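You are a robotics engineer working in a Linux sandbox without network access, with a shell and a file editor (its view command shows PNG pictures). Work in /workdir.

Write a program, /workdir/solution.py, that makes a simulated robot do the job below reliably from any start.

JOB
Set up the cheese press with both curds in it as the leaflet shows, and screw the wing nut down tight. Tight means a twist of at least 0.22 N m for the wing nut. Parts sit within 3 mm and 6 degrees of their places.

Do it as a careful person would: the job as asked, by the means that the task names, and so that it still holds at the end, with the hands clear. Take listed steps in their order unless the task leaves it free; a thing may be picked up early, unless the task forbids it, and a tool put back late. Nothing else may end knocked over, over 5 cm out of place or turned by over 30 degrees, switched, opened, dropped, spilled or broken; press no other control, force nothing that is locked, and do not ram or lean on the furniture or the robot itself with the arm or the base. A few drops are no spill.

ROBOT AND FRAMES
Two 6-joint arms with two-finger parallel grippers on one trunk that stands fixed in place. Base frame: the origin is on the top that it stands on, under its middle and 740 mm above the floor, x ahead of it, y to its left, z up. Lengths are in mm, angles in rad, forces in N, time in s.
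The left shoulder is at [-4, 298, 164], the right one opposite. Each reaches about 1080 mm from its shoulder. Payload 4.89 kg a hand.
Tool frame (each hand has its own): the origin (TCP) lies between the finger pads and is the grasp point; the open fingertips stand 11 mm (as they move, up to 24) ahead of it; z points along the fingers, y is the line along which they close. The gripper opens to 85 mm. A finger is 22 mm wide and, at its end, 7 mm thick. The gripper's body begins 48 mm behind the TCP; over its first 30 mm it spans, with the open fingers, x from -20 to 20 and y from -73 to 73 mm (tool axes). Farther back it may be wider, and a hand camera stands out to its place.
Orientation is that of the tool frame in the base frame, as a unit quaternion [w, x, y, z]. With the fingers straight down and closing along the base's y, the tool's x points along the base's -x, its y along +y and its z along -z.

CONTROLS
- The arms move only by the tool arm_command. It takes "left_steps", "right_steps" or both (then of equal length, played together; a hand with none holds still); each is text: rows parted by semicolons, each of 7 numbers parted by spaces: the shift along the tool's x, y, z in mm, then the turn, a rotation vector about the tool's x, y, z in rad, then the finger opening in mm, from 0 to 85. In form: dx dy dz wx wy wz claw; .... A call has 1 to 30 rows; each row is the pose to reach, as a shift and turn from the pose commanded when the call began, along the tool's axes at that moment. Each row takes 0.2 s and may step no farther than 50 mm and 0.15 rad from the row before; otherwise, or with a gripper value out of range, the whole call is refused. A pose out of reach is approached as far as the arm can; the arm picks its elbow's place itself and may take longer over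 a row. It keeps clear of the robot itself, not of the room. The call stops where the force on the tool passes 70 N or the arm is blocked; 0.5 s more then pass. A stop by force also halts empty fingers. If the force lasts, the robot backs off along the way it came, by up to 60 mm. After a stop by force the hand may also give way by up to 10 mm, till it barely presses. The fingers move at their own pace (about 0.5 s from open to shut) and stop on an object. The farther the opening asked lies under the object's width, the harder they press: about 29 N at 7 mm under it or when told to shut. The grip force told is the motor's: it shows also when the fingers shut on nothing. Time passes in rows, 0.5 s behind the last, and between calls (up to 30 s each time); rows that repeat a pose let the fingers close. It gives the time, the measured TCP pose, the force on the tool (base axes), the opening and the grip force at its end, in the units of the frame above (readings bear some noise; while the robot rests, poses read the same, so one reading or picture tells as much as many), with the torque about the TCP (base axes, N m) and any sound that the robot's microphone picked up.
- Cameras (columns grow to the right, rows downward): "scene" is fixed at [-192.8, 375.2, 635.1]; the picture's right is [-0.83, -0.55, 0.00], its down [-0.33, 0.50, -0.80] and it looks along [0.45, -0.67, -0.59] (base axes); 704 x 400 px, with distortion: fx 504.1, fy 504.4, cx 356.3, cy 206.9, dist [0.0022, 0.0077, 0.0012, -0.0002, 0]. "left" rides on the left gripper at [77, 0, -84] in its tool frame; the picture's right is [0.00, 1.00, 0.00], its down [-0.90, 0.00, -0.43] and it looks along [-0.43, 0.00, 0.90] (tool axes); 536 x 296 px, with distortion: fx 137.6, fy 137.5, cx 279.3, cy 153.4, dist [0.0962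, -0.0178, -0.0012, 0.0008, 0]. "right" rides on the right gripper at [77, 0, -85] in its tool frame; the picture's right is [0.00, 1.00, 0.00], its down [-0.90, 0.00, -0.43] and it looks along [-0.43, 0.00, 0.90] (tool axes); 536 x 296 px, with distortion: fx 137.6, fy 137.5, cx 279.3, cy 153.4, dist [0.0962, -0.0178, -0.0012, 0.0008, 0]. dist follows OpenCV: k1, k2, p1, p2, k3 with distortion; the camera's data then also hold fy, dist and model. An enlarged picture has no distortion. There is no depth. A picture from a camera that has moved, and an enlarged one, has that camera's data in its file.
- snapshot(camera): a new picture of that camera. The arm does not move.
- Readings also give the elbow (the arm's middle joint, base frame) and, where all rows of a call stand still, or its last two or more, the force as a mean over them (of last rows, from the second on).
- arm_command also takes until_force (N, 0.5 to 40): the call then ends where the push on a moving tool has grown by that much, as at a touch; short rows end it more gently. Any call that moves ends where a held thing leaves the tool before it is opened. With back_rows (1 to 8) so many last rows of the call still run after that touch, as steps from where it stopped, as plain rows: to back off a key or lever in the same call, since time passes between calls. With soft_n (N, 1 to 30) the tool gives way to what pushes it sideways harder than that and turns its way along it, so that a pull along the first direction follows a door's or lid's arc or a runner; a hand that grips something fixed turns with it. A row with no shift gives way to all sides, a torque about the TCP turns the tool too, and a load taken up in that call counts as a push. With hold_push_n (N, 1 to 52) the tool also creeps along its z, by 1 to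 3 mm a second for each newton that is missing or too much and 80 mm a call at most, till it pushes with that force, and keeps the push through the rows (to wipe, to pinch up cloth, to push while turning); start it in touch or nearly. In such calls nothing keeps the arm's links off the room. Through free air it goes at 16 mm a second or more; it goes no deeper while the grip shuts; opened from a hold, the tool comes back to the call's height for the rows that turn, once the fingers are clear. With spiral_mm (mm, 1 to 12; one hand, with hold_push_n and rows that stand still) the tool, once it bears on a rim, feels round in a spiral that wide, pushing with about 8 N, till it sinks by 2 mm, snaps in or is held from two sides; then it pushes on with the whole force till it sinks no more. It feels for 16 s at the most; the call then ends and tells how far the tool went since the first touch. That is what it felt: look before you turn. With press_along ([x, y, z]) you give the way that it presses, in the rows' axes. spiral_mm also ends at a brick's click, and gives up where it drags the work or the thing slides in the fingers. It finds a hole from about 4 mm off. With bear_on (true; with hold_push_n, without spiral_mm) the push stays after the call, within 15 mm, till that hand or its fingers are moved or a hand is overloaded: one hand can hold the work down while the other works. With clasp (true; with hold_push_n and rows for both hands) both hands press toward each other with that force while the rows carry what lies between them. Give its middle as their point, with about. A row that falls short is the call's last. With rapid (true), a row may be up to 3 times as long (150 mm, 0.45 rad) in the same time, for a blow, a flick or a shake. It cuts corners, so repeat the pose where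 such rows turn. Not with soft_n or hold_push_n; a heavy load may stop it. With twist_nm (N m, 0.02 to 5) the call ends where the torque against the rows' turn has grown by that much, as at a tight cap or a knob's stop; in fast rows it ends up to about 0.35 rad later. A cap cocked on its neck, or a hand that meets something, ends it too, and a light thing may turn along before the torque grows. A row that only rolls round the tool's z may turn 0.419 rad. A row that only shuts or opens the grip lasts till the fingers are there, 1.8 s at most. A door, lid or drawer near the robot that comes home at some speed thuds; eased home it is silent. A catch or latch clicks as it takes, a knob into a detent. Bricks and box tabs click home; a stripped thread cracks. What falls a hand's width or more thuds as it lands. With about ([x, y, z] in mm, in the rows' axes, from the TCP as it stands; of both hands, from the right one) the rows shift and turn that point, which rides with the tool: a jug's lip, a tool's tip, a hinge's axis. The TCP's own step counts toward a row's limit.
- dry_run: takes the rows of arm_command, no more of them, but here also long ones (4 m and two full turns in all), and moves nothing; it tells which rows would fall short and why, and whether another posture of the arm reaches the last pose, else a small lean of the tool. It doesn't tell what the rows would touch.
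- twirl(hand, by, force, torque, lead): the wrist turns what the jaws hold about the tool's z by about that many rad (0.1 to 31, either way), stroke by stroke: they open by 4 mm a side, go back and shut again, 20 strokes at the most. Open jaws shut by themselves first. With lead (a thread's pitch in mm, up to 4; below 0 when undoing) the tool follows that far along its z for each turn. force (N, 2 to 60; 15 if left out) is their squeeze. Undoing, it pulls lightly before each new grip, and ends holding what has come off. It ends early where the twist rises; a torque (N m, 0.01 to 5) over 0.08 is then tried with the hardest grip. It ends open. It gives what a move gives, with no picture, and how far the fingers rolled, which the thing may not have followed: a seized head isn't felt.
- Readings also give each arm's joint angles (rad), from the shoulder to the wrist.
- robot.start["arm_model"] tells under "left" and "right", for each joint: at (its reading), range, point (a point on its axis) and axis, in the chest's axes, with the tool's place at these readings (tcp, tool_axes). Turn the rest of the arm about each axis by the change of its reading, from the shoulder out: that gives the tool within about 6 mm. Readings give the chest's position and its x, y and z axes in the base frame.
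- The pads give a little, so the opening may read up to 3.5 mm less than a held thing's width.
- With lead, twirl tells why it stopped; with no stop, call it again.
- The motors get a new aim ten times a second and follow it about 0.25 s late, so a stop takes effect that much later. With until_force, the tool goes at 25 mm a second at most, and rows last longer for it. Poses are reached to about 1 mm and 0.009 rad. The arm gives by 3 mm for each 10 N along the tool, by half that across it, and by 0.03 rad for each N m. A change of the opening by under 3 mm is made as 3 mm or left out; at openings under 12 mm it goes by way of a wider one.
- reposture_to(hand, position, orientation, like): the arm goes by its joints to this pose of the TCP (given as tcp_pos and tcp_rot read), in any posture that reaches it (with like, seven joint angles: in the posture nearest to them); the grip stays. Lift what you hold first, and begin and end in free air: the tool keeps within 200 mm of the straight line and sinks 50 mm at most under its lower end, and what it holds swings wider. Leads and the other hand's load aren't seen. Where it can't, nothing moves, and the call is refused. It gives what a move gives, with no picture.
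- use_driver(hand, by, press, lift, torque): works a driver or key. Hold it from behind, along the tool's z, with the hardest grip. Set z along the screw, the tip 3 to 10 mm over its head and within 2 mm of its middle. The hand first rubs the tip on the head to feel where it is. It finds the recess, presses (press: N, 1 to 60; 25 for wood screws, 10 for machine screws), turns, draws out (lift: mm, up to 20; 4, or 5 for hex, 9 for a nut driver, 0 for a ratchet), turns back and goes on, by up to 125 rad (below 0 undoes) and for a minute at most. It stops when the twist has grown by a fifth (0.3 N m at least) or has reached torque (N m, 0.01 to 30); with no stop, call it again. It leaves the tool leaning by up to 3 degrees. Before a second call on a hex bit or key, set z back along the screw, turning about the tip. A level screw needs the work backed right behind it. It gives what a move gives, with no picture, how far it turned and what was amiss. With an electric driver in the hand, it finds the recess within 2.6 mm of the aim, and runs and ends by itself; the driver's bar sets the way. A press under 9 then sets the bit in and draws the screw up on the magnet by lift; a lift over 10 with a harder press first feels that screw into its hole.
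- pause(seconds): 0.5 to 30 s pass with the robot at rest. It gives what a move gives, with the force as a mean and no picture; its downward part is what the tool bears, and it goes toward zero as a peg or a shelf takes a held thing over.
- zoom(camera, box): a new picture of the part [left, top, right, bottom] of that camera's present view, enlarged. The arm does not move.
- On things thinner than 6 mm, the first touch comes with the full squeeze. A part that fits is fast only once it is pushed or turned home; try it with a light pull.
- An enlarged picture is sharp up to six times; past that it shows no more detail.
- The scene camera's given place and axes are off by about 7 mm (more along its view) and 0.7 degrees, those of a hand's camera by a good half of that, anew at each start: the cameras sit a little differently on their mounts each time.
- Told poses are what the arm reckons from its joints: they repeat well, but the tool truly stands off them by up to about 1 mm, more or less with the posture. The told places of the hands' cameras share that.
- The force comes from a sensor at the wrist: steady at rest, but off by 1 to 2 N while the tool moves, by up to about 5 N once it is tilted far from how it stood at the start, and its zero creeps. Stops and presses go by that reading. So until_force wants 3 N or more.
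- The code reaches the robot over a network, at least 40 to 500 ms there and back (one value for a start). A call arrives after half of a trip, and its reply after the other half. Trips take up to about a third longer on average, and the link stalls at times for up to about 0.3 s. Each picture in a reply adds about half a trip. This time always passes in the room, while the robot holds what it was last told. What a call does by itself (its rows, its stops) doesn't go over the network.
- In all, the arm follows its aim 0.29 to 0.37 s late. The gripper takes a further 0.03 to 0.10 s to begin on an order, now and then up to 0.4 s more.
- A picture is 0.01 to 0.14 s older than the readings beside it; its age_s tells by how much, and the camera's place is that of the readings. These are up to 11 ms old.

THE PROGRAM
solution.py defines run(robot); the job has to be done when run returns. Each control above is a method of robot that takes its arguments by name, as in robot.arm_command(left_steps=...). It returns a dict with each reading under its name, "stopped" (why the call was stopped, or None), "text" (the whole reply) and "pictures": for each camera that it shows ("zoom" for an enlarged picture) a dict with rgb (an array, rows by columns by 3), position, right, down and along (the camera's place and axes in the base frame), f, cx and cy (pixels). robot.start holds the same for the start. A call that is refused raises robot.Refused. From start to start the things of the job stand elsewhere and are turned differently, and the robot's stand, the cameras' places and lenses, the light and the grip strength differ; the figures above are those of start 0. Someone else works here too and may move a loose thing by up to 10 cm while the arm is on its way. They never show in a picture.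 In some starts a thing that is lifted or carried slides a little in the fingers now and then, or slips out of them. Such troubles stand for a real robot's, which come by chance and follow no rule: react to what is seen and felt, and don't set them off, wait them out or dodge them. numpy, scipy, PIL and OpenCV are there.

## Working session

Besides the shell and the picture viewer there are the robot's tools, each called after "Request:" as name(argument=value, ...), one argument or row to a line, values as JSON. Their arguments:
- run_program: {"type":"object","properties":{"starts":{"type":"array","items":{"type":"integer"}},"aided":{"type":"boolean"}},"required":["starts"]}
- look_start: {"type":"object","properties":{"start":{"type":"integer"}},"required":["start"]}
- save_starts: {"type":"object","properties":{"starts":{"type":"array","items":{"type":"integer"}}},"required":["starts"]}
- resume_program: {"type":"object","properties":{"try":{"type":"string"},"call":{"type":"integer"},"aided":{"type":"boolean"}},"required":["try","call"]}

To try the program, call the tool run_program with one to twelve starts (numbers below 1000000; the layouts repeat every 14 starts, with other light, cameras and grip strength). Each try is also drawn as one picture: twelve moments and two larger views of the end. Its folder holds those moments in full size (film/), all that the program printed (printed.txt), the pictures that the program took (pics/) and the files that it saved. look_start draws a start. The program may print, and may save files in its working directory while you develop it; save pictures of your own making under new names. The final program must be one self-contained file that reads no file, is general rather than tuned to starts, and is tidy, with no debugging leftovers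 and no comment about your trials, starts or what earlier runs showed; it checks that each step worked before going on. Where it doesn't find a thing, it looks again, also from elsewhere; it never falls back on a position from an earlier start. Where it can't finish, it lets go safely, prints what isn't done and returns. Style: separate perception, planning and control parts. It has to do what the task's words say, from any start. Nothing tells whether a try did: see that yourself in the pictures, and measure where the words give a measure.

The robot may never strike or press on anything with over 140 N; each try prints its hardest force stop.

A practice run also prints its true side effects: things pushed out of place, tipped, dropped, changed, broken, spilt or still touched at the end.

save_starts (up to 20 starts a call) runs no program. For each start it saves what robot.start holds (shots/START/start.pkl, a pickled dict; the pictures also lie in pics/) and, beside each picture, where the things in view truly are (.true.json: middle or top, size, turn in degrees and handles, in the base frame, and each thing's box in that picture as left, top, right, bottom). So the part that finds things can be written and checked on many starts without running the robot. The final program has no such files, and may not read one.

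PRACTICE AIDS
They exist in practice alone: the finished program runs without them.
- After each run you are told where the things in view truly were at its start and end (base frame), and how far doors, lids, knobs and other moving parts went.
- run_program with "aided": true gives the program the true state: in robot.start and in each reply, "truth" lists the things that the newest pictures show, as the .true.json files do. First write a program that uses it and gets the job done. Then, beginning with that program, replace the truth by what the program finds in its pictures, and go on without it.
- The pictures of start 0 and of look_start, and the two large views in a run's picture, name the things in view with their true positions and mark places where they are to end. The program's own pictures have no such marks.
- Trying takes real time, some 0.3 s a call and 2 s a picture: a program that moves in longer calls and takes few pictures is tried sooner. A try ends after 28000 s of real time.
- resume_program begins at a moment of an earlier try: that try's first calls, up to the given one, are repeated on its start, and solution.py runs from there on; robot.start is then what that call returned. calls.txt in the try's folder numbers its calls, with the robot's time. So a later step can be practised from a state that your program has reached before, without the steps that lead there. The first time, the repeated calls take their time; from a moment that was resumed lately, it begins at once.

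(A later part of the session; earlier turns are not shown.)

```bash
cd /workdir && cat src/s2a_arm.py src/s2b_plan.py src/s3_control.py
```

```text
# ======================================================================================
# PLANNING
# ======================================================================================

# The mast between the arms, as capsules: two end points and a radius.
MAST = np.array([(0, 0, 0, 0, 0, 60, 52), (-70, 0, 108, 66, 0, 108, 28), (5, 0, 105, -170, 0, 890, 22)], float)


def capsule_distance(points, capsules):
    """How far each point lies outside the nearest capsule."""
    start, axis = capsules[:, :3], capsules[:, 3:6] - capsules[:, :3]
    offset = points[:, None] - start
    share = np.clip((offset * axis).sum(axis=-1) / (axis * axis).sum(axis=-1), 0, 1)
    return (length(offset - share[..., None] * axis) - capsules[:, 6]).min(axis=1)


def beads(capsules, spacing=25.0):
    """Centres and radii of balls that fill the capsules."""
    centres = [np.linspace(c[:3], c[3:6], int(length(c[3:6] - c[:3]) / spacing) + 2) for c in capsules]
    return np.vstack(centres), np.concatenate([np.full(len(p), c[6]) for p, c in zip(centres, capsules)])


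class Arm:
    """Kinematics of one arm with the elbow up and the wrist reaching outward."""

    def __init__(self, start, hand):
        chain = start["arm_model"][hand]
        joints = np.array(chain["point"])[[0, 1, 3, 4, 5, 6]]
        self.limits = np.array(chain["range"])[[0, 1, 3, 4, 5, 6]]
        self.mirror = np.diag([1.0, 1.0 if hand == "right" else -1.0, 1.0, 1.0])
        self.foot = joints[0] + start["chest position"]
        across = np.array(chain["axis"][1])
        reach = [length(np.cross(b - a, across)) for a, b in zip(joints[1:3], joints[2:4])]
        self.upper, self.fore = reach
        self.side = abs((joints[4] - joints[0]) @ across)
        self.knuckle = abs((joints[5] - joints[4]) @ chain["axis"][5])
        self.hand = abs((chain["tcp"] - joints[4]) @ chain["axis"][6])

    def frames(self, joints):
        """Poses of the shoulder, the elbow, the two wrist joints and the tool."""
        swing, lift, bend, pitch, roll, twist = joints
        shoulder = turn(Z * swing)
        elbow = shoulder @ turn(Y * lift) @ shift(z=self.upper)
        wrist = elbow @ turn(Y * bend) @ shift(z=self.fore) @ turn(-Y * pitch)
        centre = wrist @ shift(self.knuckle, self.side)
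        tool = centre @ turn(X * (PI / 2 - roll)) @ turn(Y * PI) @ turn(Z * twist) @ shift(z=self.hand)
        return [shift(*self.foot) @ self.mirror @ frame @ self.mirror
                for frame in (shoulder, elbow, wrist, centre, tool)]

    def tool(self, joints):
        return self.frames(joints)[-1]

    def solve(self, tool):
        """The joint angles for a tool pose, or None where it isn't reached with some room to spare."""
        tool = self.mirror @ shift(*-self.foot) @ tool @ self.mirror
        centre = tool[:3, 3] - self.hand * tool[:3, 2]
        if length(centre[:2]) < self.side + 20:
            return None
        swing = np.arctan2(centre[1], centre[0]) - np.arcsin(self.side / length(centre[:2]))
        tool = turn(-Z * swing) @ tool
        approach = tool[:3, 2]
        dip = np.arctan2(-approach[0], -approach[2])
        roll = np.arccos(np.clip(approach[1], -1, 1))
        twist = yaw_of(inverse(turn(Y * dip) @ turn(X * (PI / 2 - roll)) @ turn(Y * PI)) @ tool)
        wrist = tool[:3, 3] - self.hand * approach - self.knuckle * turn(Y * dip)[:3, 0]
        cosine = (wrist[0] ** 2 + wrist[2] ** 2 - self.upper ** 2 - self.fore ** 2) / (2 * self.upper * self.fore)
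        if abs(cosine) > 0.97:
            return None
        bend = np.arccos(cosine)
        lift = np.arctan2(wrist[0], wrist[2]) - np.arctan2(self.fore * np.sin(bend), self.upper + self.fore * cosine)
        joints = np.array([swing, lift, bend, lift + bend - dip, roll, twist])
        inside = (joints > self.limits[:, 0] + 0.04) & (joints < self.limits[:, 1] - 0.04)
        return joints if inside.all() and 0.35 < roll < PI - 0.35 else None

    def sweep(self, start, goal):
        """Poses from start to goal: a straight line if it is short, else by the joints. None if out of reach."""
        first, last = self.solve(start), self.solve(goal)
        if first is None or last is None:
            return None
        count = int(max(length((goal - start)[:3, 3]) / 25, abs(last - first).max() / 0.15)) + 1
        if count <= 7 and length(rotation_of(inverse(start) @ goal)) < 0.5:
            return [between(start, goal, k / count) for k in range(1, count + 1)]
        return [self.tool(first + (last - first) * k / count) for k in range(1, count)] + [goal]

    def capsules(self, joints):
        """The links: the first four up to the elbow, the last three the wrist."""
        shoulder, elbow, wrist, centre, tool = self.frames(joints)
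        inward = Y * self.mirror[1, 1]

        def link(frame, start, other, end, radius):
            return [*apply(frame, start), *apply(other, end), radius]

        return np.array([link(shoulder, -150 * Z, shoulder, 20 * Z, 62),
                         link(shoulder, 38 * inward, shoulder, 158 * inward, 60),
                         link(shoulder, 138 * inward, elbow, 138 * inward, 50),
                         link(elbow, 27 * inward, elbow, 147 * inward, 55),
                         link(elbow, 7 * inward, wrist, 7 * inward, 38),
                         link(wrist, -13 * inward, wrist, 127 * inward, 40),
                         link(wrist, self.side * inward - 10 * X, centre, 10 * X, 40),
                         link(tool, -(self.hand + 20) * Z, tool, -165 * Z, 40)])


CAMERA = shift(77, 0, -84.5) @ turn(-Y * np.arcsin(0.43)) @ turn(Z * PI / 2)   # roughly, in the tool frame
HAND_SKIN = gripper(OPEN)[1].surface(25.0)
LOW = 45.0   # up to this height the pictures overstate what lies about


class Space:
    """Tells how much room the right arm has among a set of things."""

    def __init__(self, arm, fixtures, solid_points, low_points):
        self.arm, self.fixtures, self.solid, self.low = arm, fixtures, solid_points, low_points
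        self.tall = solid_points[solid_points[:, 2] > 70][::3]

    def spare(self, tool, opening, load=None):
        """The room beyond the least that is allowed: all but the last entry have to be above zero.

        load is a held part, with its pose in the tool frame. The last entry is for low clutter.
        """
        joints = self.arm.solve(tool)
        if joints is None:
            return np.full(8, -100.0)
        back, (tips, body, _) = inverse(tool), gripper(round(opening))

        def gap(solid, points, frame=back):
            local = apply(frame, points)
            low, high = solid.bounds
            local = local[((local > low - 30) & (local < high + 30)).all(axis=1)]
            return min(solid.distance(local).min(initial=30), 30)

        links, skin = self.arm.capsules(joints), apply(tool, HAND_SKIN)
        centres, radii = beads(links[4:])
        wrist = radii >= 40
        own = min(capsule_distance(skin, links[:3]).min(),
                  (capsule_distance(centres[wrist], links[:3]) - radii[wrist]).min())
        every, every_radii = beads(links[2:], 40)
        fixed = min(capsule_distance(skin, self.fixtures).min(),
                    (capsule_distance(every, self.fixtures) - every_radii).min())
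        reach = min(capsule_distance(self.tall, links[4:]).min(initial=99), (centres[:, 2] - radii).min() - LOW)
        floor = min(apply(tool, tips.corners)[:, 2].min() + 1.5 * length(tool[:2, 2]) - 0.7, skin[:, 2].min() - 8)
        carried, low = 30.0, min(gap(tips, self.low), gap(body, self.low))
        if load:
            pose, cloud = tool @ load.pose, apply(tool, load.cloud[::7])
            carried = min(gap(load.shape.solid, self.solid, inverse(pose)), cloud[:, 2].min(),
                          capsule_distance(cloud, np.vstack([links[:3], self.fixtures])).min())
            low = min(low, gap(load.shape.solid, self.low, inverse(pose)))
        return np.array([gap(tips, self.solid) - 0.8, gap(body, self.solid) - 4.5, floor, reach - 12,
                         own - 33, fixed - 15, carried, low])

    def discomfort(self, tools, opening):
        """A cost for standing at all these poses; infinite where one of them isn't allowed."""
        cost = 0.0
        for tool in tools:
            spare = self.spare(tool, opening)
            if spare[:-1].min() < 0:
                return np.inf
            cost = max(cost, np.exp(-spare / 10).clip(0, 3).sum() + 0.03 * self.arm.solve(tool)[5] ** 2)
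        return cost

    def route(self, start, goal, opening, load=None):
        """Legs from start to goal, each a list of poses, no higher than they need to be; None if there is no way."""
        ends = [(tool, self.spare(tool, opening, load)) for tool in (start, goal)]
        if ends[1][1][:-1].min() < -3.5:
            return None

        def roomy(tool):
            need = [[15, 15, 15, 10, 0, 10, 15, 15], *(spare - 1 + 0.15 * flat_gap(end, tool) for end, spare in ends)]
            return (self.spare(tool, opening, load) >= np.min(need, axis=0)).all()

        def raised(tool, height):
            return shift(z=max(height - tool[2, 3], 0)) @ tool

        def rise(a, b):
            count = int(length(a[:3, 3] - b[:3, 3]) / 25) + 1
            return [between(a, b, k / count) for k in range(1, count + 1)]

        def outward(tool, height):
            position = self.arm.foot * [1, 1, 0] + unit((tool[:3, 3] - self.arm.foot) * [1, 1, 0]) * 400
            return shift(*(position + Z * height - tool[:3, 3])) @ tool

        lowest = min(start[2, 3], goal[2, 3])
        if flat_gap(start, goal) > 130:   # things may have been moved since they were seen
            hang = max((tool[2, 3] - apply(tool, load.cloud)[:, 2].min() for tool in (start, goal) if load), default=0)
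            lowest = max(lowest, MOULD.height + 12 + hang if load else ROD_TOP + 50)
        heights = np.arange(lowest, max(lowest + 1, 430), 30)
        for detour, height in itertools.product((False, True), heights):
            a, b = raised(start, height), raised(goal, height)
            if detour:
                a, b = (outward(tool, tool[2, 3]) if length((tool[:3, 3] - self.arm.foot)[:2]) < 400
                        or length(tool[:2, 3]) < 250 else tool for tool in (a, b))
            legs = [self.arm.sweep(a, b), rise(start, a), rise(b, goal)]
            if legs[0] and all(roomy(tool) for leg in legs for tool in leg):
                return [legs[1], legs[0], legs[2]]
        return None


@dataclass
class Hold:
    """A way to hold a part: the point between the pads, and how far the fingertips reach past it."""
    width: float
    opening: float
    point: tuple
    bite: float
    cost: float = 0.0

    def tool(self, tilt):
        """The tool's pose in the part's frame."""
        return tool_down(self.point, 0, tilt) @ shift(z=self.bite - finger_reach(self.width))


HOLDS = {
    PAN: [Hold(2, 16, (x, y, 13), 2.4, cost) for x, cost in ((30, 0), (-30, 1)) for y in (-41, 41)],
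    MOULD: [Hold(65, OPEN, (0, 0, 52), 10)],
    CURD: [Hold(55, 76, (0, 0, 35), 5), Hold(55, 76, (0, 0, 24), 8, 6)],
    FOLLOWER: [Hold(22, 44, (0, 0, 34), 10)],
    BAR: [Hold(30, 52, (x, 0, 9), 6, cost) for x, cost in ((0, 0), (28, 1), (-28, 2))],
    SPRING: [Hold(19, 40, (0, 0, 18), 8), Hold(19, 40, (0, 0, 18), 3, 1), Hold(19, 40, (0, 0, 15), 0, 2)],
    WASHER: [Hold(28, 46, (0, 0, 2), 3.5), Hold(28, 46, (0, 0, 2), 1.1, 1)],
    NUT: [Hold(18, 36, (0, 0, 6), 3.3), Hold(18, 36, (0, 0, 9), 2, 1)],
}
TILTS = (0.0, 0.25, -0.25, 0.45, -0.45, 0.65, -0.65, 0.8, -0.8, -0.95)
STANDOFF = 45.0
WING_ROOM = 60.0   # the opening at which the fingers pass round the nut's wings


@dataclass(eq=False)
class Seat:
    """Where a part belongs on the press. The heights are those of its underside."""
    shape: Shape
    offset: float   # along the board, from the rod
    level: float    # when it is home
    entry: float    # where it first meets what guides it

    def home(self, press):
        return press @ shift(self.offset, 0, self.level)


@dataclass
class Grasp:
    hold: Hold
    part: np.ndarray   # the part's pose, in the guise that tool refers to
    tool: np.ndarray   # the tool's pose in the part's frame
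    cost: float


def backed(tool, distance):
    return tool @ shift(z=-distance)


def way_to_take(space, part, hold, tilt):
    """The roomiest grasp with that hold and tilt, or None."""
    grip = hold.tool(tilt)
    own = apply(inverse(grip), part.shape.cloud)
    if min(solid.distance(own).min() for solid in gripper(round(hold.opening))) < 0.5:
        return None
    best = Grasp(hold, part.pose, grip, np.inf)
    for pose in part.shape.guises(part.pose):
        tool = pose @ grip
        if abs(tool[2, 1]) < 0.25 and tool[2, 2] < -0.5:
            cost = space.discomfort([tool, backed(tool, STANDOFF)], hold.opening)
            cost += hold.cost + 2 * abs(tilt) + 2 * (1 + tool[2, 2]) + 3 * abs(tool[2, 1])
            if cost < best.cost:
                best = Grasp(hold, pose, grip, cost)
    return best if np.isfinite(best.cost) else None


def release_pose(shape, target, grip, rim, opening):
    """Where the tool lets go: with the part at the target, or higher if the fingers would meet a rim."""
    tool = target @ grip
    tips = apply(tool, gripper(round(opening))[0].corners)[:, 2].min()
    return shift(z=max(rim + 1.5 - tips, 0) if shape is CURD else 0) @ tool


def way_to_set(space, shape, target, entry, hold, grip):
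    """The cost and the guise of the target in which the hand has most room all the way down."""
    best, opening = (np.inf, None), min(hold.opening, hold.width + 12)
    for pose in shape.guises(target):
        if pose[2, 2] > 0:
            tool, top = release_pose(shape, pose, grip, entry, hold.width), shift(z=entry + 10 - pose[2, 3]) @ pose @ grip
            cost = space.discomfort([tool, between(tool, top, 0.5), top, shift(z=30) @ tool], opening)
            if cost < best[0]:
                best = cost, pose
    return best


def screwed(pose, axis, angle):
    """The pose after a clockwise turn by that angle down the thread, which stands at axis."""
    return shift(z=-PITCH * angle / (2 * PI)) @ axis @ turn(-Z * angle) @ inverse(axis) @ pose


def way_to_screw(space, poses, grip):
    """Of the nut's poses, the one from which the hand turns it farthest and with most room, and that angle."""
    best = np.inf, None, 0.0
    for pose in poses:
        cost, wrist = 0.0, None
        for angle in np.linspace(0, PI, 9):
            tool = screwed(pose @ grip, pose, angle)
            cost = max(cost, space.discomfort([tool], WING_ROOM))
            if not np.isfinite(cost) or (angle and space.arm.solve(tool)[5] < wrist):
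                break
            wrist = space.arm.solve(tool)[5]
            if angle and cost - 3 * angle < best[0]:
                best = cost - 3 * angle, pose, angle
    return best[1:]


def is_home(shape, pose, home):
    """Whether a measured pose is the home pose, with a margin for the measure's error."""
    error = min((inverse(home) @ guise for guise in shape.guises(pose)), key=lambda e: length(rotation_of(e)))
    middle = Z * shape.height / 2
    x, y, z = apply(error, middle) - middle
    return np.hypot(x, y) < 2.7 and -4.5 < z < 2.2 and lean_of(error) < 0.085 and (
        shape not in (PAN, BAR) or abs(yaw_of(error)) < 0.06)


def choose_grasp(space, part, seat, press):
    """The best grasp for a loose part, and whether it also serves to seat the part."""
    direct, indirect = [], []
    for tilt, hold in itertools.product(TILTS, HOLDS[part.shape]):
        if any(cost < hold.cost + 2 * abs(tilt) + 1 for cost, _ in direct):
            continue
        grasp = way_to_take(space, part, hold, tilt)
        if grasp:
            indirect.append((grasp.cost, grasp))
            if not tilt or part.shape not in (PAN, NUT):
                cost, _ = way_to_set(space, part.shape, seat.home(press), seat.entry, hold, grasp.tool)
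                if np.isfinite(cost):
                    direct.append((grasp.cost + cost / 2, grasp))
    if not indirect:
        return None, False
    return min(direct or indirect, key=lambda way: way[0])[1], bool(direct)


def vantages(space, tool, opening, load, target, screens, through=False):
    """Two poses near tool and turned like it that together show best where the target is.

    With through, the second one is tool itself.
    """
    level = turn(Z * yaw_of(tool))[:3, :3]
    offsets = [level @ step for step in itertools.product((0, -70, -35, 35, 70), (0, -75, 75), (0, 35, 70))]
    poses, knowledge = [], []
    for offset in offsets:
        pose = shift(*offset) @ tool
        if offset.any() and space.spare(pose, opening, load)[:-1].min() < 3:
            continue
        camera = pose @ CAMERA
        points = apply(target.pose, target.shape.outline(apply(inverse(target.pose), camera[:3, 3]))[0])
        local = apply(inverse(camera), points)
        own = [(gripper(round(opening))[2], pose)] + ([(load.shape.solid, pose @ load.pose)] if load else [])
        seen = (abs(local[:, :2]) < [1.3, 0.85] * local[:, 2:]).all(axis=1)
        seen &= ~hidden(points, camera[:3, 3], [*own, *screens], 2.0)
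        ray = target.middle - camera[:3, 3]
        poses.append(pose)
        knowledge.append(seen.mean() ** 2 * (np.eye(3) - np.outer(unit(ray), unit(ray))) * (200 / length(ray)) ** 2)

    def doubt(pair):
        a, b = pair
        spread = np.diag(np.linalg.inv(knowledge[a] + knowledge[b] + 0.01 * np.eye(3))) @ [1, 1, 0.4]
        return np.log(spread) + (flat_gap(poses[a], poses[b]) + 1.5 * length((poses[b] - tool)[:3, 3])) / 600

    pairs = itertools.product(range(len(poses)), range(1 if through else len(poses)))
    return [poses[k] for k in min(pairs, key=doubt)]


def free_spot(space, part, hold, grip, press):
    """An upright pose on the bare table for a part, where the hand can set it down and take it well."""
    taken = cKDTree(np.vstack([space.solid, space.low])[:, :2])
    spots = [np.array([x, y, 0.0]) for x in range(120, 500, 20) for y in range(-480, 200, 20)]
    spots = [spot for spot in spots if length((spot - space.arm.foot)[:2]) > 270 and length(spot) > 190]
    room = taken.query(np.array(spots)[:, :2])[0].clip(0, part.shape.radius + 50)
    detour = np.array([length(spot - part.pose[:3, 3]) + length(spot - press[:3, 3]) for spot in spots])
    for k in np.argsort(detour / 40 - room)[:60]:
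        for yaw in np.arange(0, part.shape.period or 0.1, PI / 6):
            pose = placed(spots[k], yaw)
            if taken.query(apply(pose, part.shape.cloud)[:, :2])[0].min() > 12:
                _, pose = way_to_set(space, part.shape, pose, 0.0, hold, grip)
                if pose is not None and any(way_to_take(space, Part(part.shape, pose), h, 0.0)
                                            for h in HOLDS[part.shape] if not h.cost):
                    return pose
    return None


# ======================================================================================
# CONTROL
# ======================================================================================

class Trouble(Exception):
    """A step did not go as it should; it may be tried again."""


class Slipped(Trouble):
    """The held part left the fingers."""


def separation(pose, other):
    """How far two poses are apart, a turn counted at 150 mm from its axis."""
    return np.hypot(length((pose - other)[:3, 3]), 150 * length(rotation_of(inverse(pose) @ other)))


def nearest_on(path, pose):
    """The stretch of the path that passes nearest to the pose, and the nearest pose on it."""
    candidates = []
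    for a, b in zip(path, path[1:]):
        row, reached = (np.r_[step[:3, 3], 150 * rotation_of(step)] for step in (inverse(a) @ b, inverse(a) @ pose))
        candidates.append(between(a, b, np.clip(row @ reached / (row @ row + 1e-9), 0, 1)))
    return min(enumerate(candidates), key=lambda candidate: separation(candidate[1], pose))


def paced(start, leg, step):
    """Poses along the leg, at most step mm apart, that begin and end gently."""
    path = [start, *leg]
    sizes = [max(length(b[:3, 3] - a[:3, 3]) / step, length(rotation_of(inverse(a) @ b)) / 0.13, 1e-6)
             for a, b in zip(path, path[1:])]
    marks = np.r_[0, np.cumsum(sizes)]
    if marks[-1] < 0.005:
        return []
    strides = np.r_[0.5, np.ones(int(np.ceil(marks[-1])) - 1), 0.5] if step > 5 else np.ones(int(np.ceil(marks[-1])))
    poses = []
    for mark in np.cumsum(strides) / strides.sum() * marks[-1]:
        k = min(np.searchsorted(marks, mark), len(sizes))
        poses.append(between(path[k - 1], path[k], (mark - marks[k - 1]) / sizes[k - 1]))
    return poses


class Hand:
    """One of the robot's hands. Rows count from its commanded pose, so it keeps track of that as aim."""

    def __init__(self, robot, side):
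        self.robot, self.side = robot, side
        self.lens = robot.start["pictures"][side]
        self.note(robot.start)
        self.aim, self.agreed = self.pose, 20
        self.opening = min(self.width, OPEN)
        self.holding = False
        self.camera = inverse(self.pose) @ camera_pose(self.lens)

    def note(self, reply):
        def reading(name):
            return np.array(reply[f"{self.side}_{name}"], float)

        w, x, y, z = reading("tcp_rot")
        self.pose = shift(*reading("tcp_pos")) @ turn(Rotation.from_quat([x, y, z, w]).as_rotvec())
        self.joints = reading("joint angles")[[0, 1, 3, 4, 5, 6]]
        self.width, self.squeeze = float(reading("grip_width")), float(reading("grip_force"))
        self.force, self.torque = reading("force"), reading("wrist_torque")

    def rows(self, poses):
        steps = [inverse(self.aim) @ pose for pose in poses]
        text = ";".join(" ".join(f"{v:.5f}" for v in (*s[:3, 3], *rotation_of(s), self.opening)) for s in steps)
        return {f"{self.side}_steps": text}

    def play(self, poses, **options):
        """Run through the poses, a row each. Returns why the robot stopped early, or None."""
        while poses:
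            swept = np.cumsum([length(rotation_of(inverse(a) @ b)) for a, b in zip([self.aim, *poses], poses)])
            count = int(np.clip((swept < PI + 0.003).sum(), 1, 30))
            start, rows, poses = self.aim, poses[:count], poses[count:]
            reply = self.robot.arm_command(**self.rows(rows), **options)
            self.note(reply)
            stop = reply["stopped"]
            row, self.aim = nearest_on([start, *rows], self.pose) if stop else (count, rows[-1])
            if "now the measured" in (stop or "") or separation(self.aim, self.pose) > 6:
                self.aim, self.agreed, stop = self.pose, 1, stop or "the arm fell short"
            if self.holding and (self.squeeze < 0.7 or self.width < 1.2):
                self.holding = False
                raise Slipped("the part slipped out of the fingers")
            if stop and "left the tool" in stop:   # a light grip sets this off too; a picture will tell
                rest = [*rows[row:], *poses]
                poses = [*paced(self.aim, rest[:1], 20.0), *rest[1:]]
            elif stop:
                return stop
        return None

    def move(self, *legs, step=40.0):
        """Move through free air along the legs and come to rest."""
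        poses = []
        for leg in legs:
            poses += paced(poses[-1] if poses else self.aim, leg, step)
        if not poses:
            return
        stop = self.play([*poses, poses[-1], poses[-1]])
        if stop:
            raise Trouble(f"the arm did not get through ({stop})")
        self.agreed += 1
        position = self.aim[:3, 3] + (self.pose - self.aim)[:3, 3] * max(1 / self.agreed, 0.2)
        self.aim = between(self.aim, self.pose, 1 / self.agreed)
        self.aim[:3, 3] = position

    def feel(self, goal, speed, force=4.0):
        """Go toward the goal at that speed (mm/s) until something is touched. True if it was."""
        return bool(self.play([*paced(self.aim, [goal], speed * 0.2), goal], until_force=force))

    def set_fingers(self, opening):
        self.opening = float(np.clip(opening, 0, OPEN))
        self.play([self.aim, self.aim])

    def grip(self, width):
        """Close on a thing of that width. True if it is held."""
        self.set_fingers(width - 8)
        self.holding = max(width - 3.6, 1.4) < self.width < width + 2.5 and self.squeeze > 8
        return self.holding

    def cradle(self, width):
        """Close on a soft thing just enough to carry it, well short of a dent. True if that was done."""
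        for _ in range(4):
            self.set_fingers(width - 5.3)
            if self.width < width - 4.2:
                self.holding = self.squeeze > 0.7
                break
            self.set_fingers(width + 2)
        return self.holding

    def release(self, opening):
        self.holding = False
        self.set_fingers(opening)

    def picture(self, points=None):
        """An enlarged picture that shows these points; without them, all that lies clear of the fingers."""
        height, width = self.lens["rgb"].shape[:2]
        centre = np.array([self.lens["cx"], self.lens["cy"]])
        if points is None:
            box = [centre[0] - 0.27 * width, 0, centre[0] + 0.27 * width, 0.54 * height]
        else:
            local = apply(inverse(self.pose @ self.camera), points)
            flat = (local[:, :2] / np.maximum(local[:, 2:], 10)).clip(-1.8, 1.8)
            square = (flat ** 2).sum(axis=1, keepdims=True).clip(0, 3.5)
            k1, k2 = self.lens["dist"][:2]
            pixels = centre + self.lens["f"] * flat * (1 + k1 * square + k2 * square ** 2)
            low, high = pixels.min(axis=0), pixels.max(axis=0)
            size = np.array([width, height])
            half = size / 2 * np.clip(((high - low + 12) / size).max(), 1 / 6, 1)
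            middle = np.clip((low + high) / 2, half, size - half)
            box = [*(middle - half), *(middle + half)]
        picture = self.robot.zoom(camera=self.side, box=[int(round(v)) for v in box])["pictures"]["zoom"]
        self.pose = camera_pose(picture) @ inverse(self.camera)
        return picture
```

```bash
cd /workdir && cat src/s4_job.py; cat dev/drv.py dev/mk.py dev/calls.py; cat solution.py
```

```text
# ======================================================================================
# THE JOB
# ======================================================================================

PAN_TOP = BOARD_TOP + PAN_FLOOR
CURD_TOP = PAN_TOP + MOULD_FLOOR + CURD.height
BAR_TOP = CURD_TOP + FOLLOWER_SHOULDER + BAR.height
WASHER_TOP = BAR_TOP + SPRING.height + WASHER.height
THREAD_START = ROD_TOP - 6   # the nut slips on this far before the thread takes it
SIDES = (SEAT_OFFSET, -SEAT_OFFSET)
LEAFLET = [
    Seat(PAN, 0, BOARD_TOP, ROD_TOP),
    *(Seat(MOULD, side, PAN_TOP, BOARD_TOP + 10) for side in SIDES),
    *(Seat(CURD, side, PAN_TOP + MOULD_FLOOR, PAN_TOP + MOULD.height) for side in SIDES),
    *(Seat(FOLLOWER, side, CURD_TOP, PAN_TOP + MOULD.height) for side in SIDES),
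    Seat(BAR, 0, BAR_TOP - BAR.height, ROD_TOP),
    Seat(SPRING, 0, BAR_TOP, ROD_TOP),
    Seat(WASHER, 0, BAR_TOP + SPRING.height, ROD_TOP),
    Seat(NUT, 0, THREAD_START, ROD_TOP),
]
TIGHT, AIMED_TWIST = 0.22, 0.30   # N m: what the job asks, and what is applied to be sure of it
ATTEMPTS = 6                      # for each step

OVERHEAD = 380.0   # the hand clears all that stands on the table at this height
# Where the hand looks from: distance and bearing from the arm's foot, and its heading.
SURVEY = [(330, -60, -150), (330, -25, -120), (480, -15, -90), (580, -10, -30), (640, 0, -80), (660, 18, -20),
          (720, 42, 0), (620, 50, 0), (560, 68, 0), (480, 48, -30), (330, 70, -20), (330, 40, -50),
          (330, 10, -80), (480, 15, -30)]
SECOND_SURVEY = [(420, 0, 40), (420, 35, 100), (600, 30, 90), (640, 65, 40), (520, 80, 60), (360, 60, 30),
                 (330, 20, -20), (330, -15, -60), (420, -35, -50), (330, -80, -110)]
# How it looks at the rod's tip: heading from the outward direction, tilt, and a shift along the tool's x.
CLOSE_LOOKS = [(-140, 0, 0), (-90, 0.4, 0), (-90, -0.5, 0), (0, 0, -70), (60, 0, 0), (90, -0.4, -40)]


class Missing(Trouble):
    """A part is not where it was seen before."""

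    def __init__(self, part):
        super().__init__(f"the {part.shape.name} is not where it was")


class Workshop:
    """The robot at the table, with what it knows about the things on it."""

    def __init__(self, robot):
        self.robot = robot
        self.hand, self.arm, self.mount = Hand(robot, "right"), Arm(robot.start, "right"), Mount()
        self.fixtures, self.clutter = MAST, np.zeros((0, 3))
        self.press, self.props, self.loose, self.built = None, [], [], {}
        self.load, self.hold = None, None   # the held part, with its pose in the tool frame, and how it is held
        self.overview, self.table = [], None   # the last survey's views, and the table's colour

    # ---- getting about and looking ----

    @property
    def parts(self):
        return [self.press, *self.built.values(), *self.props, *self.loose] if self.press else []

    @property
    def opening(self):
        return max(self.hand.opening, self.hand.width)

    @property
    def rod_end(self):
        return Part(ROD_END, self.press.pose @ shift(z=ROD_TOP))

    def space(self, *without):
        low = self.clutter[:, 2] < LOW
        clouds = [part.cloud for part in self.parts if part not in without]
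        return Space(self.arm, self.fixtures, np.vstack([self.clutter[~low], *clouds]), self.clutter[low])

    def screens(self, target):
        return [part.screen for part in self.parts if part is not target and flat_gap(part.pose, target.pose) < 200
                and not (target.shape is ROD_END and part is self.press)]

    def travel(self, goal):
        legs = self.space().route(self.hand.aim, goal, self.opening, self.load)
        if legs is None:
            raise Trouble("there is no free way for the arm")
        self.hand.move(*legs)

    def look(self, part=None, margin=8.0):
        """A view of the part, or of all that lies ahead of the fingers."""
        points = None
        if part:
            low, high = part.shape.solid.bounds
            points = apply(part.pose, list(itertools.product(*zip(low - margin, high + margin))))
        picture = self.hand.picture(points)
        screens = [(gripper(round(self.hand.width))[2], self.hand.pose)]
        centres, radii = beads(np.vstack([self.fixtures, self.arm.capsules(self.hand.joints)[:5]]))
        if self.load:
            screens.append((self.load.shape.solid, self.hand.pose @ self.load.pose))
        if self.load and not part:
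            cloud = apply(self.hand.pose, self.load.cloud[::5])
            centres, radii = np.vstack([centres, cloud]), np.r_[radii, np.full(len(cloud), 8.0)]
        return View(picture, self.mount, screens, (centres, radii))

    def clear_the_view(self):
        """Raise both hands and turn the left arm out of the way."""
        hand, arm = Hand(self.robot, "left"), Arm(self.robot.start, "left")
        for each in (self.hand, hand):
            each.move([shift(z=max(OVERHEAD - each.aim[2, 3], 0)) @ each.aim])
        hand.move(arm.sweep(hand.aim, tool_down([380, 650, OVERHEAD + 40], 0.5)))
        self.fixtures = np.vstack([MAST, arm.capsules(hand.joints)])

    def survey(self, stations):
        views = []
        for distance, bearing, heading in stations:
            position = apply(placed(self.arm.foot * [1, 1, 0], np.radians(bearing)), [distance, 0, OVERHEAD])
            station = tool_down(position, np.radians(heading))
            if self.hand.aim[2, 3] < OVERHEAD - 5:
                self.travel(station)
            else:
                self.hand.move(self.arm.sweep(self.hand.aim, station))
            views.append(self.look())
        return views

    def take_stock(self):
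        """Find the press and all parts that are still to go on it, from more places if one is missing."""
        self.overview = []
        for stations in (SURVEY, SECOND_SURVEY):
            self.overview += self.survey(stations)
            if self.table is None:
                self.table = table_colour(self.overview)
                Scan(self.overview, self.table).calibrate()
            missing = self.sort_out(Scan(self.overview, self.table))
            if not missing:
                return
        raise Trouble(f"the {missing[0].name} was not found")

    def sort_out(self, scan):
        """Take over what the scan shows. Returns the shapes that it doesn't show."""
        pose = scan.find_press(self.press and self.press.pose, self.built.values())
        if pose is None:
            return [PRESS]
        self.press = self.press or Part(PRESS, pose)
        self.move_press(pose @ inverse(self.press.pose))
        self.props, self.loose, missing = [], [], []
        for shape in (SLATE, PEG_BLOCK):
            self.props += scan.find(shape, 1, self.parts)
        seats = [seat for seat in LEAFLET if seat not in self.built][bool(self.load):]
        for shape, count in collections.Counter(seat.shape for seat in seats).items():
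            next_up = shape is seats[0].shape and not self.load
            found = scan.find(shape, count, self.parts, [seats[0].home(pose)] if next_up else [])
            self.loose += found
            missing += [shape] * (count - len(found))
        self.clutter = scan.clutter(self.parts, np.vstack([self.fixtures, self.arm.capsules(self.hand.joints)[:1]]))
        log("stock", [(p.shape.name, p.middle.round().tolist(), round(np.degrees(lean_of(p.pose)))) for p in self.parts], missing)
        return missing

    def calibrate_camera(self):
        """Look at the rod's tip from all round, and find from that and the survey how the camera sits."""
        tip, close = self.rod_end, []
        outward = np.arctan2(*(tip.middle - self.arm.foot)[1::-1])
        for heading, tilt, aside in CLOSE_LOOKS:
            tool = tool_down(tip.pose[:3, 3], outward + np.radians(heading), tilt) @ shift(aside, 0, -60)
            if np.isfinite(self.space().discomfort([tool], self.opening)):
                self.travel(tool)
                close.append(self.look(tip, 15))
                self.refit(self.rod_end, close[-1:], 2.5)
        large = [part for part in self.parts if part.shape in (PRESS, PAN, MOULD) and abs(part.pose[2, 3]) < 3]
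        sightings = [(part, self.overview, on_table(part.shape)) for part in large]
        quality = calibrate(self.mount, [*sightings, (tip, close, on_table(ROD_END))])
        log("mount", self.mount.error[:3, 3], rotation_of(self.mount.error) * 1000, quality, len(close), tip.pose[:3, 3], self.press.pose[:3, 3])

    def refit(self, part, views, reach, tilt=0.0):
        """Fit a part to the views, letting it be off by about reach mm."""
        lying = abs(part.pose[2, 2]) < 0.9
        spin = 0.2 if part.shape is NUT or lying else reach / part.shape.radius * bool(part.shape.period)
        pose, quality = fit(part.shape, part.pose, views, [reach, reach, min(reach, 1.5), tilt, tilt, spin],
                            screens=self.screens(part))
        log("refit", part.shape.name, len(views), (pose - part.pose)[:3, 3], np.degrees(wrapped(yaw_of(pose) - yaw_of(part.pose))), np.degrees(lean_of(pose)), quality, show=(views, part.shape, pose, self.screens(part)))
        if quality < FOUND:
            raise Missing(part)
        part.pose = pose

    def inspect(self, part, tool, through=False, tilt=0.0):
        """Measure a part from two places near the tool pose."""
        views = []
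        for pose in vantages(self.space(), tool, self.opening, self.load, part, self.screens(part), through):
            self.travel(pose)
            views.append(self.look(part))
        self.refit(part, views, 2.5, tilt)

    def check_load(self):
        """Measure how the held part lies between the fingers."""
        load, self.load = self.load, None
        view, tool = self.look(Part(load.shape, self.hand.pose @ load.pose), 10), self.hand.pose
        frame = tool @ shift(z=finger_reach(self.hand.width) - 6)
        sag = 0.03 if load.shape is PAN else 0.006
        shape = CURD.squeezed(self.hand.width) if load.shape is CURD else load.shape
        pose, quality = fit(shape, tool @ load.pose, [view], [1.0, 0.5, 1.0, sag, 0.03, 0.006], frame)
        slid, better = fit(shape, tool @ load.pose, [view], [3.5, 0.5, 3.5, sag, 0.12, 0.006], frame)
        log("load", load.shape.name, (inverse(tool) @ pose - load.pose)[:3, 3], np.degrees(rotation_of(inverse(tool @ load.pose) @ pose)), quality, better, show=([view], shape, pose, []))
        if better > quality + 0.05:
            pose, quality = slid, better
            log("slid", (inverse(tool) @ pose - load.pose)[:3, 3], np.degrees(rotation_of(inverse(tool @ load.pose) @ pose)), show=([view], shape, pose, []))
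        self.load = Part(load.shape, inverse(tool) @ pose if quality > 0.25 else load.pose)

    # ---- taking and setting down ----

    def take(self, part, seat):
        """Pick a loose part up. Returns whether it can be seated as it is held."""
        grasp, direct = choose_grasp(self.space(part), part, seat, self.press.pose)
        if grasp is None:
            raise Trouble(f"the hand can't get at the {part.shape.name}")
        log("grasp", part.shape.name, grasp.hold, np.degrees(PI - lean_of(grasp.tool)), grasp.cost, direct)
        part.pose = grasp.part
        self.hand.opening = grasp.hold.opening
        leaning = abs(part.pose[2, 2]) < 0.9995
        self.inspect(part, backed(part.pose @ grasp.tool, STANDOFF), True, 0.05 * leaning)
        tool = part.pose @ grasp.tool
        self.hand.move([backed(tool, STANDOFF - 10)], step=15.0)
        blocked = self.hand.feel(tool, 20) and separation(self.hand.pose, tool) > 2.5
        if blocked or not (self.hand.cradle if part.shape is CURD else self.hand.grip)(grasp.hold.width):
            log("no grip", blocked, (self.hand.pose - tool)[:3, 3], self.hand.width, self.hand.squeeze)
            self.hand.release(grasp.hold.opening)
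            self.hand.move([backed(tool, STANDOFF)])
            raise Missing(part)
        self.load, self.hold = Part(part.shape, inverse(self.hand.pose) @ part.pose), grasp.hold
        self.loose.remove(part)
        self.hand.move([shift(z=16) @ tool], step=8.0)
        self.check_load()
        return direct

    def let_go(self):
        """Open the fingers and draw back."""
        self.load = None
        self.hand.release(min(self.hold.opening, self.hold.width + 12))
        self.hand.move([shift(z=30) @ self.hand.aim], step=10.0)

    def set_aside(self):
        """Stand the held part on the table. Returns it."""
        shape, grip = self.load.shape, inverse(self.load.pose)
        spot = free_spot(self.space(), Part(shape, self.hand.pose @ self.load.pose), self.hold, grip, self.press.pose)
        if spot is None:
            raise Trouble(f"there is no room to set the {shape.name} down")
        log("aside", spot[:3, 3])
        self.travel(shift(z=12) @ spot @ grip)
        self.check_load()
        grip = inverse(self.load.pose)
        self.hand.move([shift(z=8) @ spot @ grip], step=15.0)
        self.hand.feel(shift(z=-3) @ spot @ grip, 6, 3)
        self.let_go()
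        self.loose.append(Part(shape, spot))
        return self.loose[-1]

    # ---- seating ----

    def move_press(self, change):
        for part in (self.press, *self.built.values()):
            part.pose = change @ part.pose

    def guide(self, seat):
        """The part that gives a seat beside the rod its place."""
        shape = PAN if seat.shape is MOULD else MOULD
        return next(part for s, part in self.built.items() if s.shape is shape and s.offset in (0, seat.offset))

    def home(self, seat):
        if not seat.offset:
            return seat.home(self.press.pose)
        x, y, _ = apply(self.guide(seat).pose, X * seat.offset * (seat.shape is MOULD))
        return placed([x, y, seat.level], yaw_of(self.press.pose))

    def sight(self, seat, tool):
        """Measure the seat from near the tool pose."""
        if seat.offset:
            self.inspect(self.guide(seat), tool)
            return
        tip = self.rod_end
        self.inspect(tip, tool)
        self.move_press(shift(*(tip.pose - self.rod_end.pose)[:2, 3]))
        if seat.shape in (PAN, BAR):
            before = self.press.pose
            self.refit(self.press, [self.look(self.press)], 1.0)
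            turned, self.press.pose = yaw_of(inverse(before) @ self.press.pose), before
            self.move_press(before @ turn(Z * turned) @ inverse(before))

    def line_up(self, seat):
        """Bring the held part to just above its seat. Returns the pose in which it is to go home."""
        shape, rise, grip = seat.shape, seat.entry - seat.level, inverse(self.load.pose)
        planned = self.home(seat)
        if shape is NUT:
            target, _ = way_to_screw(self.space(), [planned @ turn(Z * k * PI / 8) for k in range(16)], grip)
        else:
            _, target = way_to_set(self.space(), shape, planned, seat.entry, self.hold, grip)
        if target is None:
            self.set_aside()
            raise Trouble(f"the hand has no room to seat the {shape.name}")
        self.sight(seat, shift(z=rise + 14) @ target @ grip)
        target = self.home(seat) @ inverse(planned) @ target
        self.travel(shift(z=rise + 12) @ target @ grip)
        self.check_load()
        self.hand.move([shift(z=rise + 4) @ target @ inverse(self.load.pose)], step=15.0)
        return target

    def lower(self, seat, target):
        """Feel the held part into its seat. True if it got there."""
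        shape, rise, grip = seat.shape, seat.entry - seat.level, inverse(self.load.pose)
        home = release_pose(shape, target, grip, seat.entry + target[2, 3] - seat.level, self.hold.width)
        deepest = shift(z=0 if shape in (CURD, FOLLOWER) else -3) @ home
        touched = rise > 10 and self.hand.feel(shift(z=rise - 7) @ target @ grip, 5)
        if not touched and rise > 25:
            touched = self.hand.feel(shift(z=12) @ home, 25)
        if not touched:
            touched = self.hand.feel(deepest, 5, 3)
        log("lowered", touched, (self.hand.pose - home)[:3, 3], self.hand.force)
        if shape is NUT and (self.hand.pose - home)[2, 3] > 1:   # the rod's chamfer centres it under a firmer push
            self.hand.feel(deepest, 4, 6)
            log("pushed", (self.hand.pose - home)[:3, 3], self.hand.force)
        return (self.hand.pose - home)[2, 3] < (1 if shape is NUT else 3)

    def put(self, seat):
        """Bring the held part home, measuring anew each time that it catches on something. Returns it."""
        for _ in range(3):
            target = self.line_up(seat)
            above = self.hand.aim
            if self.lower(seat, target):
                self.let_go()
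                self.loose.append(Part(seat.shape, target))
                return self.loose[-1]
            self.hand.move([shift(z=10) @ above], step=8.0)
            self.check_load()
        self.set_aside()
        raise Trouble(f"the {seat.shape.name} did not go home")

    def lookout(self, part):
        """A tool pose over a part of the press."""
        if flat_gap(self.hand.aim, part.pose) < 100 and self.hand.aim[2, 3] < ROD_TOP + 100:
            return shift(z=max(part.middle[2] + 45 - self.hand.aim[2, 3], 0)) @ self.hand.aim
        return tool_down([*part.middle[:2], ROD_TOP + 70], np.arctan2(*(part.middle - self.arm.foot)[1::-1]))

    def confirm(self, seat, part):
        """Look at a part from two sides, and count it as built in if it is home. True if it is."""
        self.inspect(part, self.lookout(part), tilt=min(1.5 / part.shape.radius, 0.04))
        home = self.home(seat)
        log("confirm", (part.middle - Part(part.shape, home).middle), is_home(part.shape, part.pose, home))
        if is_home(part.shape, part.pose, home):
            self.loose.remove(part)
            yaw = yaw_of(home) + wrapped(yaw_of(part.pose) - yaw_of(home), PI)
            self.built[seat] = Part(part.shape, placed([*part.middle[:2], seat.level], yaw))
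        return seat in self.built

    def fit_part(self, seat):
        """One step of the leaflet."""
        if not self.load:
            home = self.home(seat)
            part = min((p for p in self.loose if p.shape is seat.shape), key=lambda p: flat_gap(p.pose, home))
            if flat_gap(part.pose, home) < 15 and self.confirm(seat, part):
                return
            if not self.take(part, seat):
                self.take(self.set_aside(), seat)
        if not self.confirm(seat, self.put(seat)):
            raise Trouble(f"the {seat.shape.name} is not home")

    # ---- screwing ----

    def stroke(self, nut, sweep, slowly):
        """Grip the nut and turn it by sweep, or until it is tight. Returns the twist at the end."""
        hand, start, angle = self.hand, self.hand.aim, 0.0
        idle = hand.torque[2]
        if not hand.grip(HOLDS[NUT][0].width):
            log("regrip failed", hand.width, hand.squeeze)
            hand.release(WING_ROOM)
            raise Missing(nut)
        if not slowly:
            rows = [screwed(start, nut.pose, a) for a in np.arange(PI / 24, sweep + 0.01, PI / 24)]
            hand.play([*rows, rows[-1]], twist_nm=0.1)
            angle = length(rotation_of(inverse(start) @ hand.aim))
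        twist = hand.torque[2] - idle
        log("stroke", np.degrees(sweep), np.degrees(angle), twist, hand.pose[2, 3], hand.force, hand.width, truth=("press base", "wing nut"))
        while angle < sweep - 0.02 and twist < AIMED_TWIST:
            angle = min(angle + np.interp(twist, (0.1, 0.2), (0.14, 0.06)), sweep)
            hand.play([screwed(start, nut.pose, angle)] * 2)
            twist = hand.torque[2] - idle
            log("step", np.degrees(angle), twist, hand.force, hand.width, truth=("press base", "wing nut"))
        hand.release(WING_ROOM)
        nut.pose = screwed(nut.pose, nut.pose, angle)
        return twist

    def tighten(self):
        """Screw the nut down, stroke by stroke, until it bears on the washer and takes the twist."""
        nut, grip, twist = self.built[LEAFLET[-1]], HOLDS[NUT][0].tool(0), 0.0
        self.hand.opening = WING_ROOM
        for count in range(30):
            pose, sweep = way_to_screw(self.space(nut), NUT.guises(nut.pose), grip)
            if pose is None:
                raise Trouble("the hand has no room to turn the wing nut")
            nut.pose = pose
            if count:
                self.hand.move(self.arm.sweep(self.hand.aim, pose @ grip))
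            else:
                self.inspect(nut, backed(pose @ grip, STANDOFF), True)
                self.hand.feel(nut.pose @ grip, 20)
            twist = self.stroke(nut, sweep, slowly=twist > 0.08 or (not count and pose[2, 3] < WASHER_TOP + 2))
            self.refit(nut, [self.look(nut)], 0.4)
            if twist >= AIMED_TWIST:
                break
        self.hand.move([shift(z=40) @ self.hand.aim], step=10.0)
        self.inspect(nut, self.lookout(nut))
        log("tight", twist, nut.pose[:3, 3])
        if twist < TIGHT or nut.pose[2, 3] > WASHER_TOP + 1.5:
            raise Trouble("the wing nut is not down tight")

    # ---- getting over troubles ----

    def recover(self):
        """Get clear, see what the hand holds, and look over the table again."""
        if not self.hand.holding:
            self.load = None
        if self.hand.aim[2, 3] < OVERHEAD - 30:
            self.hand.move([shift(z=25) @ self.hand.aim], step=8.0)
        self.take_stock()

    def persist(self, step, *arguments):
        """Do a step; when it goes wrong, look at how things stand now and try again."""
        for attempt in range(ATTEMPTS):
            try:
                if attempt or not self.press:
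                    self.recover()
                return step(*arguments)
            except Trouble as trouble:
                print(f"Trouble: {trouble}.")
                log("trouble")
        raise Trouble("too many attempts went wrong")

    def stand_down(self):
        """Put down what is held and raise the hand."""
        with contextlib.suppress(Trouble):
            if self.load and self.hand.holding:
                self.set_aside()
        with contextlib.suppress(Trouble):
            self.hand.move([shift(z=max(ROD_TOP + 130 - self.hand.aim[2, 3], 0)) @ self.hand.aim], step=20.0)


def run(robot):
    workshop = Workshop(robot)
    try:
        workshop.clear_the_view()
        workshop.persist(workshop.calibrate_camera)
        for seat in LEAFLET:
            workshop.persist(workshop.fit_part, seat)
            log("built", seat.shape.name)
        workshop.persist(workshop.tighten)
        print("The press is set up and the wing nut is tight.")
    except (Trouble, robot.Refused) as trouble:
        left = [f"putting the {seat.shape.name} on" for seat in LEAFLET if seat not in workshop.built]
        print(f"Stopped: {trouble}. Not done: {', '.join([*left, 'tightening the wing nut'])}.")
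    workshop.stand_down()
"""dev driver: logging, overlays, checkpoints"""
import sys; sys.path.insert(0,'/workdir/dev')
import sol, pickle, os, time, traceback
from viz import *
from rec import Rec
R=[None];T0=time.time()
SH={s.name:s for s in(PRESS,PAN,MOULD,CURD,FOLLOWER,BAR,SPRING,WASHER,NUT,SLATE,PEG_BLOCK)}
def fmt(a):
    if isinstance(a,(float,np.floating)): return '%.2f'%a
    if isinstance(a,list) and a and isinstance(a[0],tuple) and isinstance(a[0][-1],Part): return ' '.join('%.2f@%s'%(m,p.middle.round().astype(int).tolist()) for m,p in sorted(a,key=lambda e:-e[0])[:4])
    return str(a)
def pic(v): return dict(rgb=v.rgb,position=v.told[:3,3],right=v.told[:3,0],down=v.told[:3,1],along=v.told[:3,2],f=v.focal,cx=v.centre[0]+.5,cy=v.centre[1]+.5)
def log(*a,show=None,truth=(),checkpoint=None,show_all=False):
    extra=[(t['centre'][2],t['yaw']) for t in R[0].last.get('truth') or [] if t['name'] in truth] if truth else []
    print('[#%d]'%R[0].n,*map(fmt,a),*extra,flush=True)
    if show:
        views,shape,pose,screens=show
        name='v%03d_%s_%s'%(R[0].n,a[0],shape.name.split()[-1])
        pickle.dump((a[0],shape.name,pose,views[0].mount.error,[(pic(v),[p for _,p in v.screens],R[0].width) for v in views]),open(name+'.pkl','wb'))
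        cv2.imwrite(name+'.jpg',np.hstack([cv2.resize(overlay(v,[(shape,pose)],screens),(1072,588)) for v in views[-3:]]))
    if a[0] in('stock','built','trouble','mount'): save(R[1],a[0])
sol.log=log
def save(w,tag):
    P=lambda L:[(p.shape.name,p.pose) for p in L]
    st=dict(mount=w.mount.error,fixtures=w.fixtures,clutter=w.clutter,press=w.press and w.press.pose,loose=P(w.loose),props=P(w.props),table=w.table,hold=w.hold,
        built=[(LEAFLET.index(s),p.pose) for s,p in w.built.items()],load=w.load and (w.load.shape.name,w.load.pose),aim=w.hand.aim,opening=w.hand.opening,holding=w.hand.holding,start=R[0].start0)
    if tag=='stock': st['overview']=[(pic(v),v.screens[0][1],v.open) for v in w.overview]
    pickle.dump(st,open('state_%03d_%s.pkl'%(R[0].n,tag),'wb')); print('   t=%.0f real=%.0f'%(R[0].t,time.time()-T0))
def restore(robot,f):
    st=pickle.load(open(f,'rb'));now=robot.start;robot.start=robot.start0=st['start']
    w=Workshop(robot);R[1:]=[w]
    if 'right_tcp_pos' not in now: now=robot.pause(seconds=.5)
    w.hand.note(now);w.hand.aim=st['aim'];w.mount.error=st['mount'];w.fixtures=st['fixtures'];w.clutter=st['clutter'];w.press=st['press'] is not None and Part(PRESS,st['press']) or None
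    w.loose=[Part(SH[n],p) for n,p in st['loose']];w.props=[Part(SH[n],p) for n,p in st['props']];w.built={LEAFLET[k]:Part(LEAFLET[k].shape,p) for k,p in st['built']}
    w.load=st['load'] and Part(SH[st['load'][0]],st['load'][1]);w.hand.opening=st['opening'];w.hand.holding=st['holding'];w.table=st['table'];w.hold=st['hold']
    for p,tool,op in st.get('overview',[]): w.overview.append(View(p,w.mount));w.overview[-1].open=op
    return w
def whole(robot):
    R[0]=Rec(robot);R[0].start0=robot.start;init=Workshop.__init__
    def hook(self,r): init(self,r);R[1:]=[self]
    Workshop.__init__=hook
    sol.run(R[0])
def resume(robot,f,recover=False,steps=99):
    R[0]=Rec(robot);R[0].n=int(f.split('state_')[1][:3]);w=restore(R[0],f)
    if recover: w.recover()
    for seat in [s for s in LEAFLET if s not in w.built][:steps]: w.persist(w.fit_part,seat);log('built',seat.shape.name)
    if len(w.built)==len(LEAFLET): w.persist(w.tighten)
    w.stand_down()
class Fake:
    def __init__(s,st): s.start=st;s.n=0;s.t=0;s.width=85
def offline(f):
    R[0]=Fake(pickle.load(open(f,'rb'))['start']);return restore(R[0],f)
import sys,glob,re
src=''.join(open(f).read() for f in sorted(glob.glob('/workdir/src/s*.py')))
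open('/workdir/dev/sol.py','w').write(src)
clean=''.join(l for l in src.splitlines(True) if not re.match(r'\s*log\(',l))
compile(clean,'x','exec');open('/workdir/dev/final.py','w').write(clean)
import pickle,sys,numpy as np
def load(d):
    f=open(d+'/calls.pkl','rb');out=[]
    while True:
        try: out.append(pickle.load(f))
        except EOFError: return out
if __name__=='__main__':
    C=load(sys.argv[1]);a,b=int(sys.argv[2]),int(sys.argv[3])
    for k,(n,kw,r) in list(enumerate(C))[a:b+1]:
        if 'right_tcp_pos' in r:
            rows=kw.get('right_steps','').split(';')
            print(k,n[:5],'t%.1f'%r['t'],len(rows),'last',' '.join('%.3g'%float(v) for v in rows[-1].split()),{x:y for x,y in kw.items() if 'steps' not in x} or '',r['right_tcp_pos'],'F',r['right_force'],'T',r['right_wrist_torque'],'w',r['right_grip_width'],r['right_grip_force'],(r['stopped'] or '')[:int(sys.argv[4]) if len(sys.argv)>4 else 18])
import sys; sys.path.insert(0,'/workdir/dev')
from drv import whole
def run(robot): whole(robot)
```

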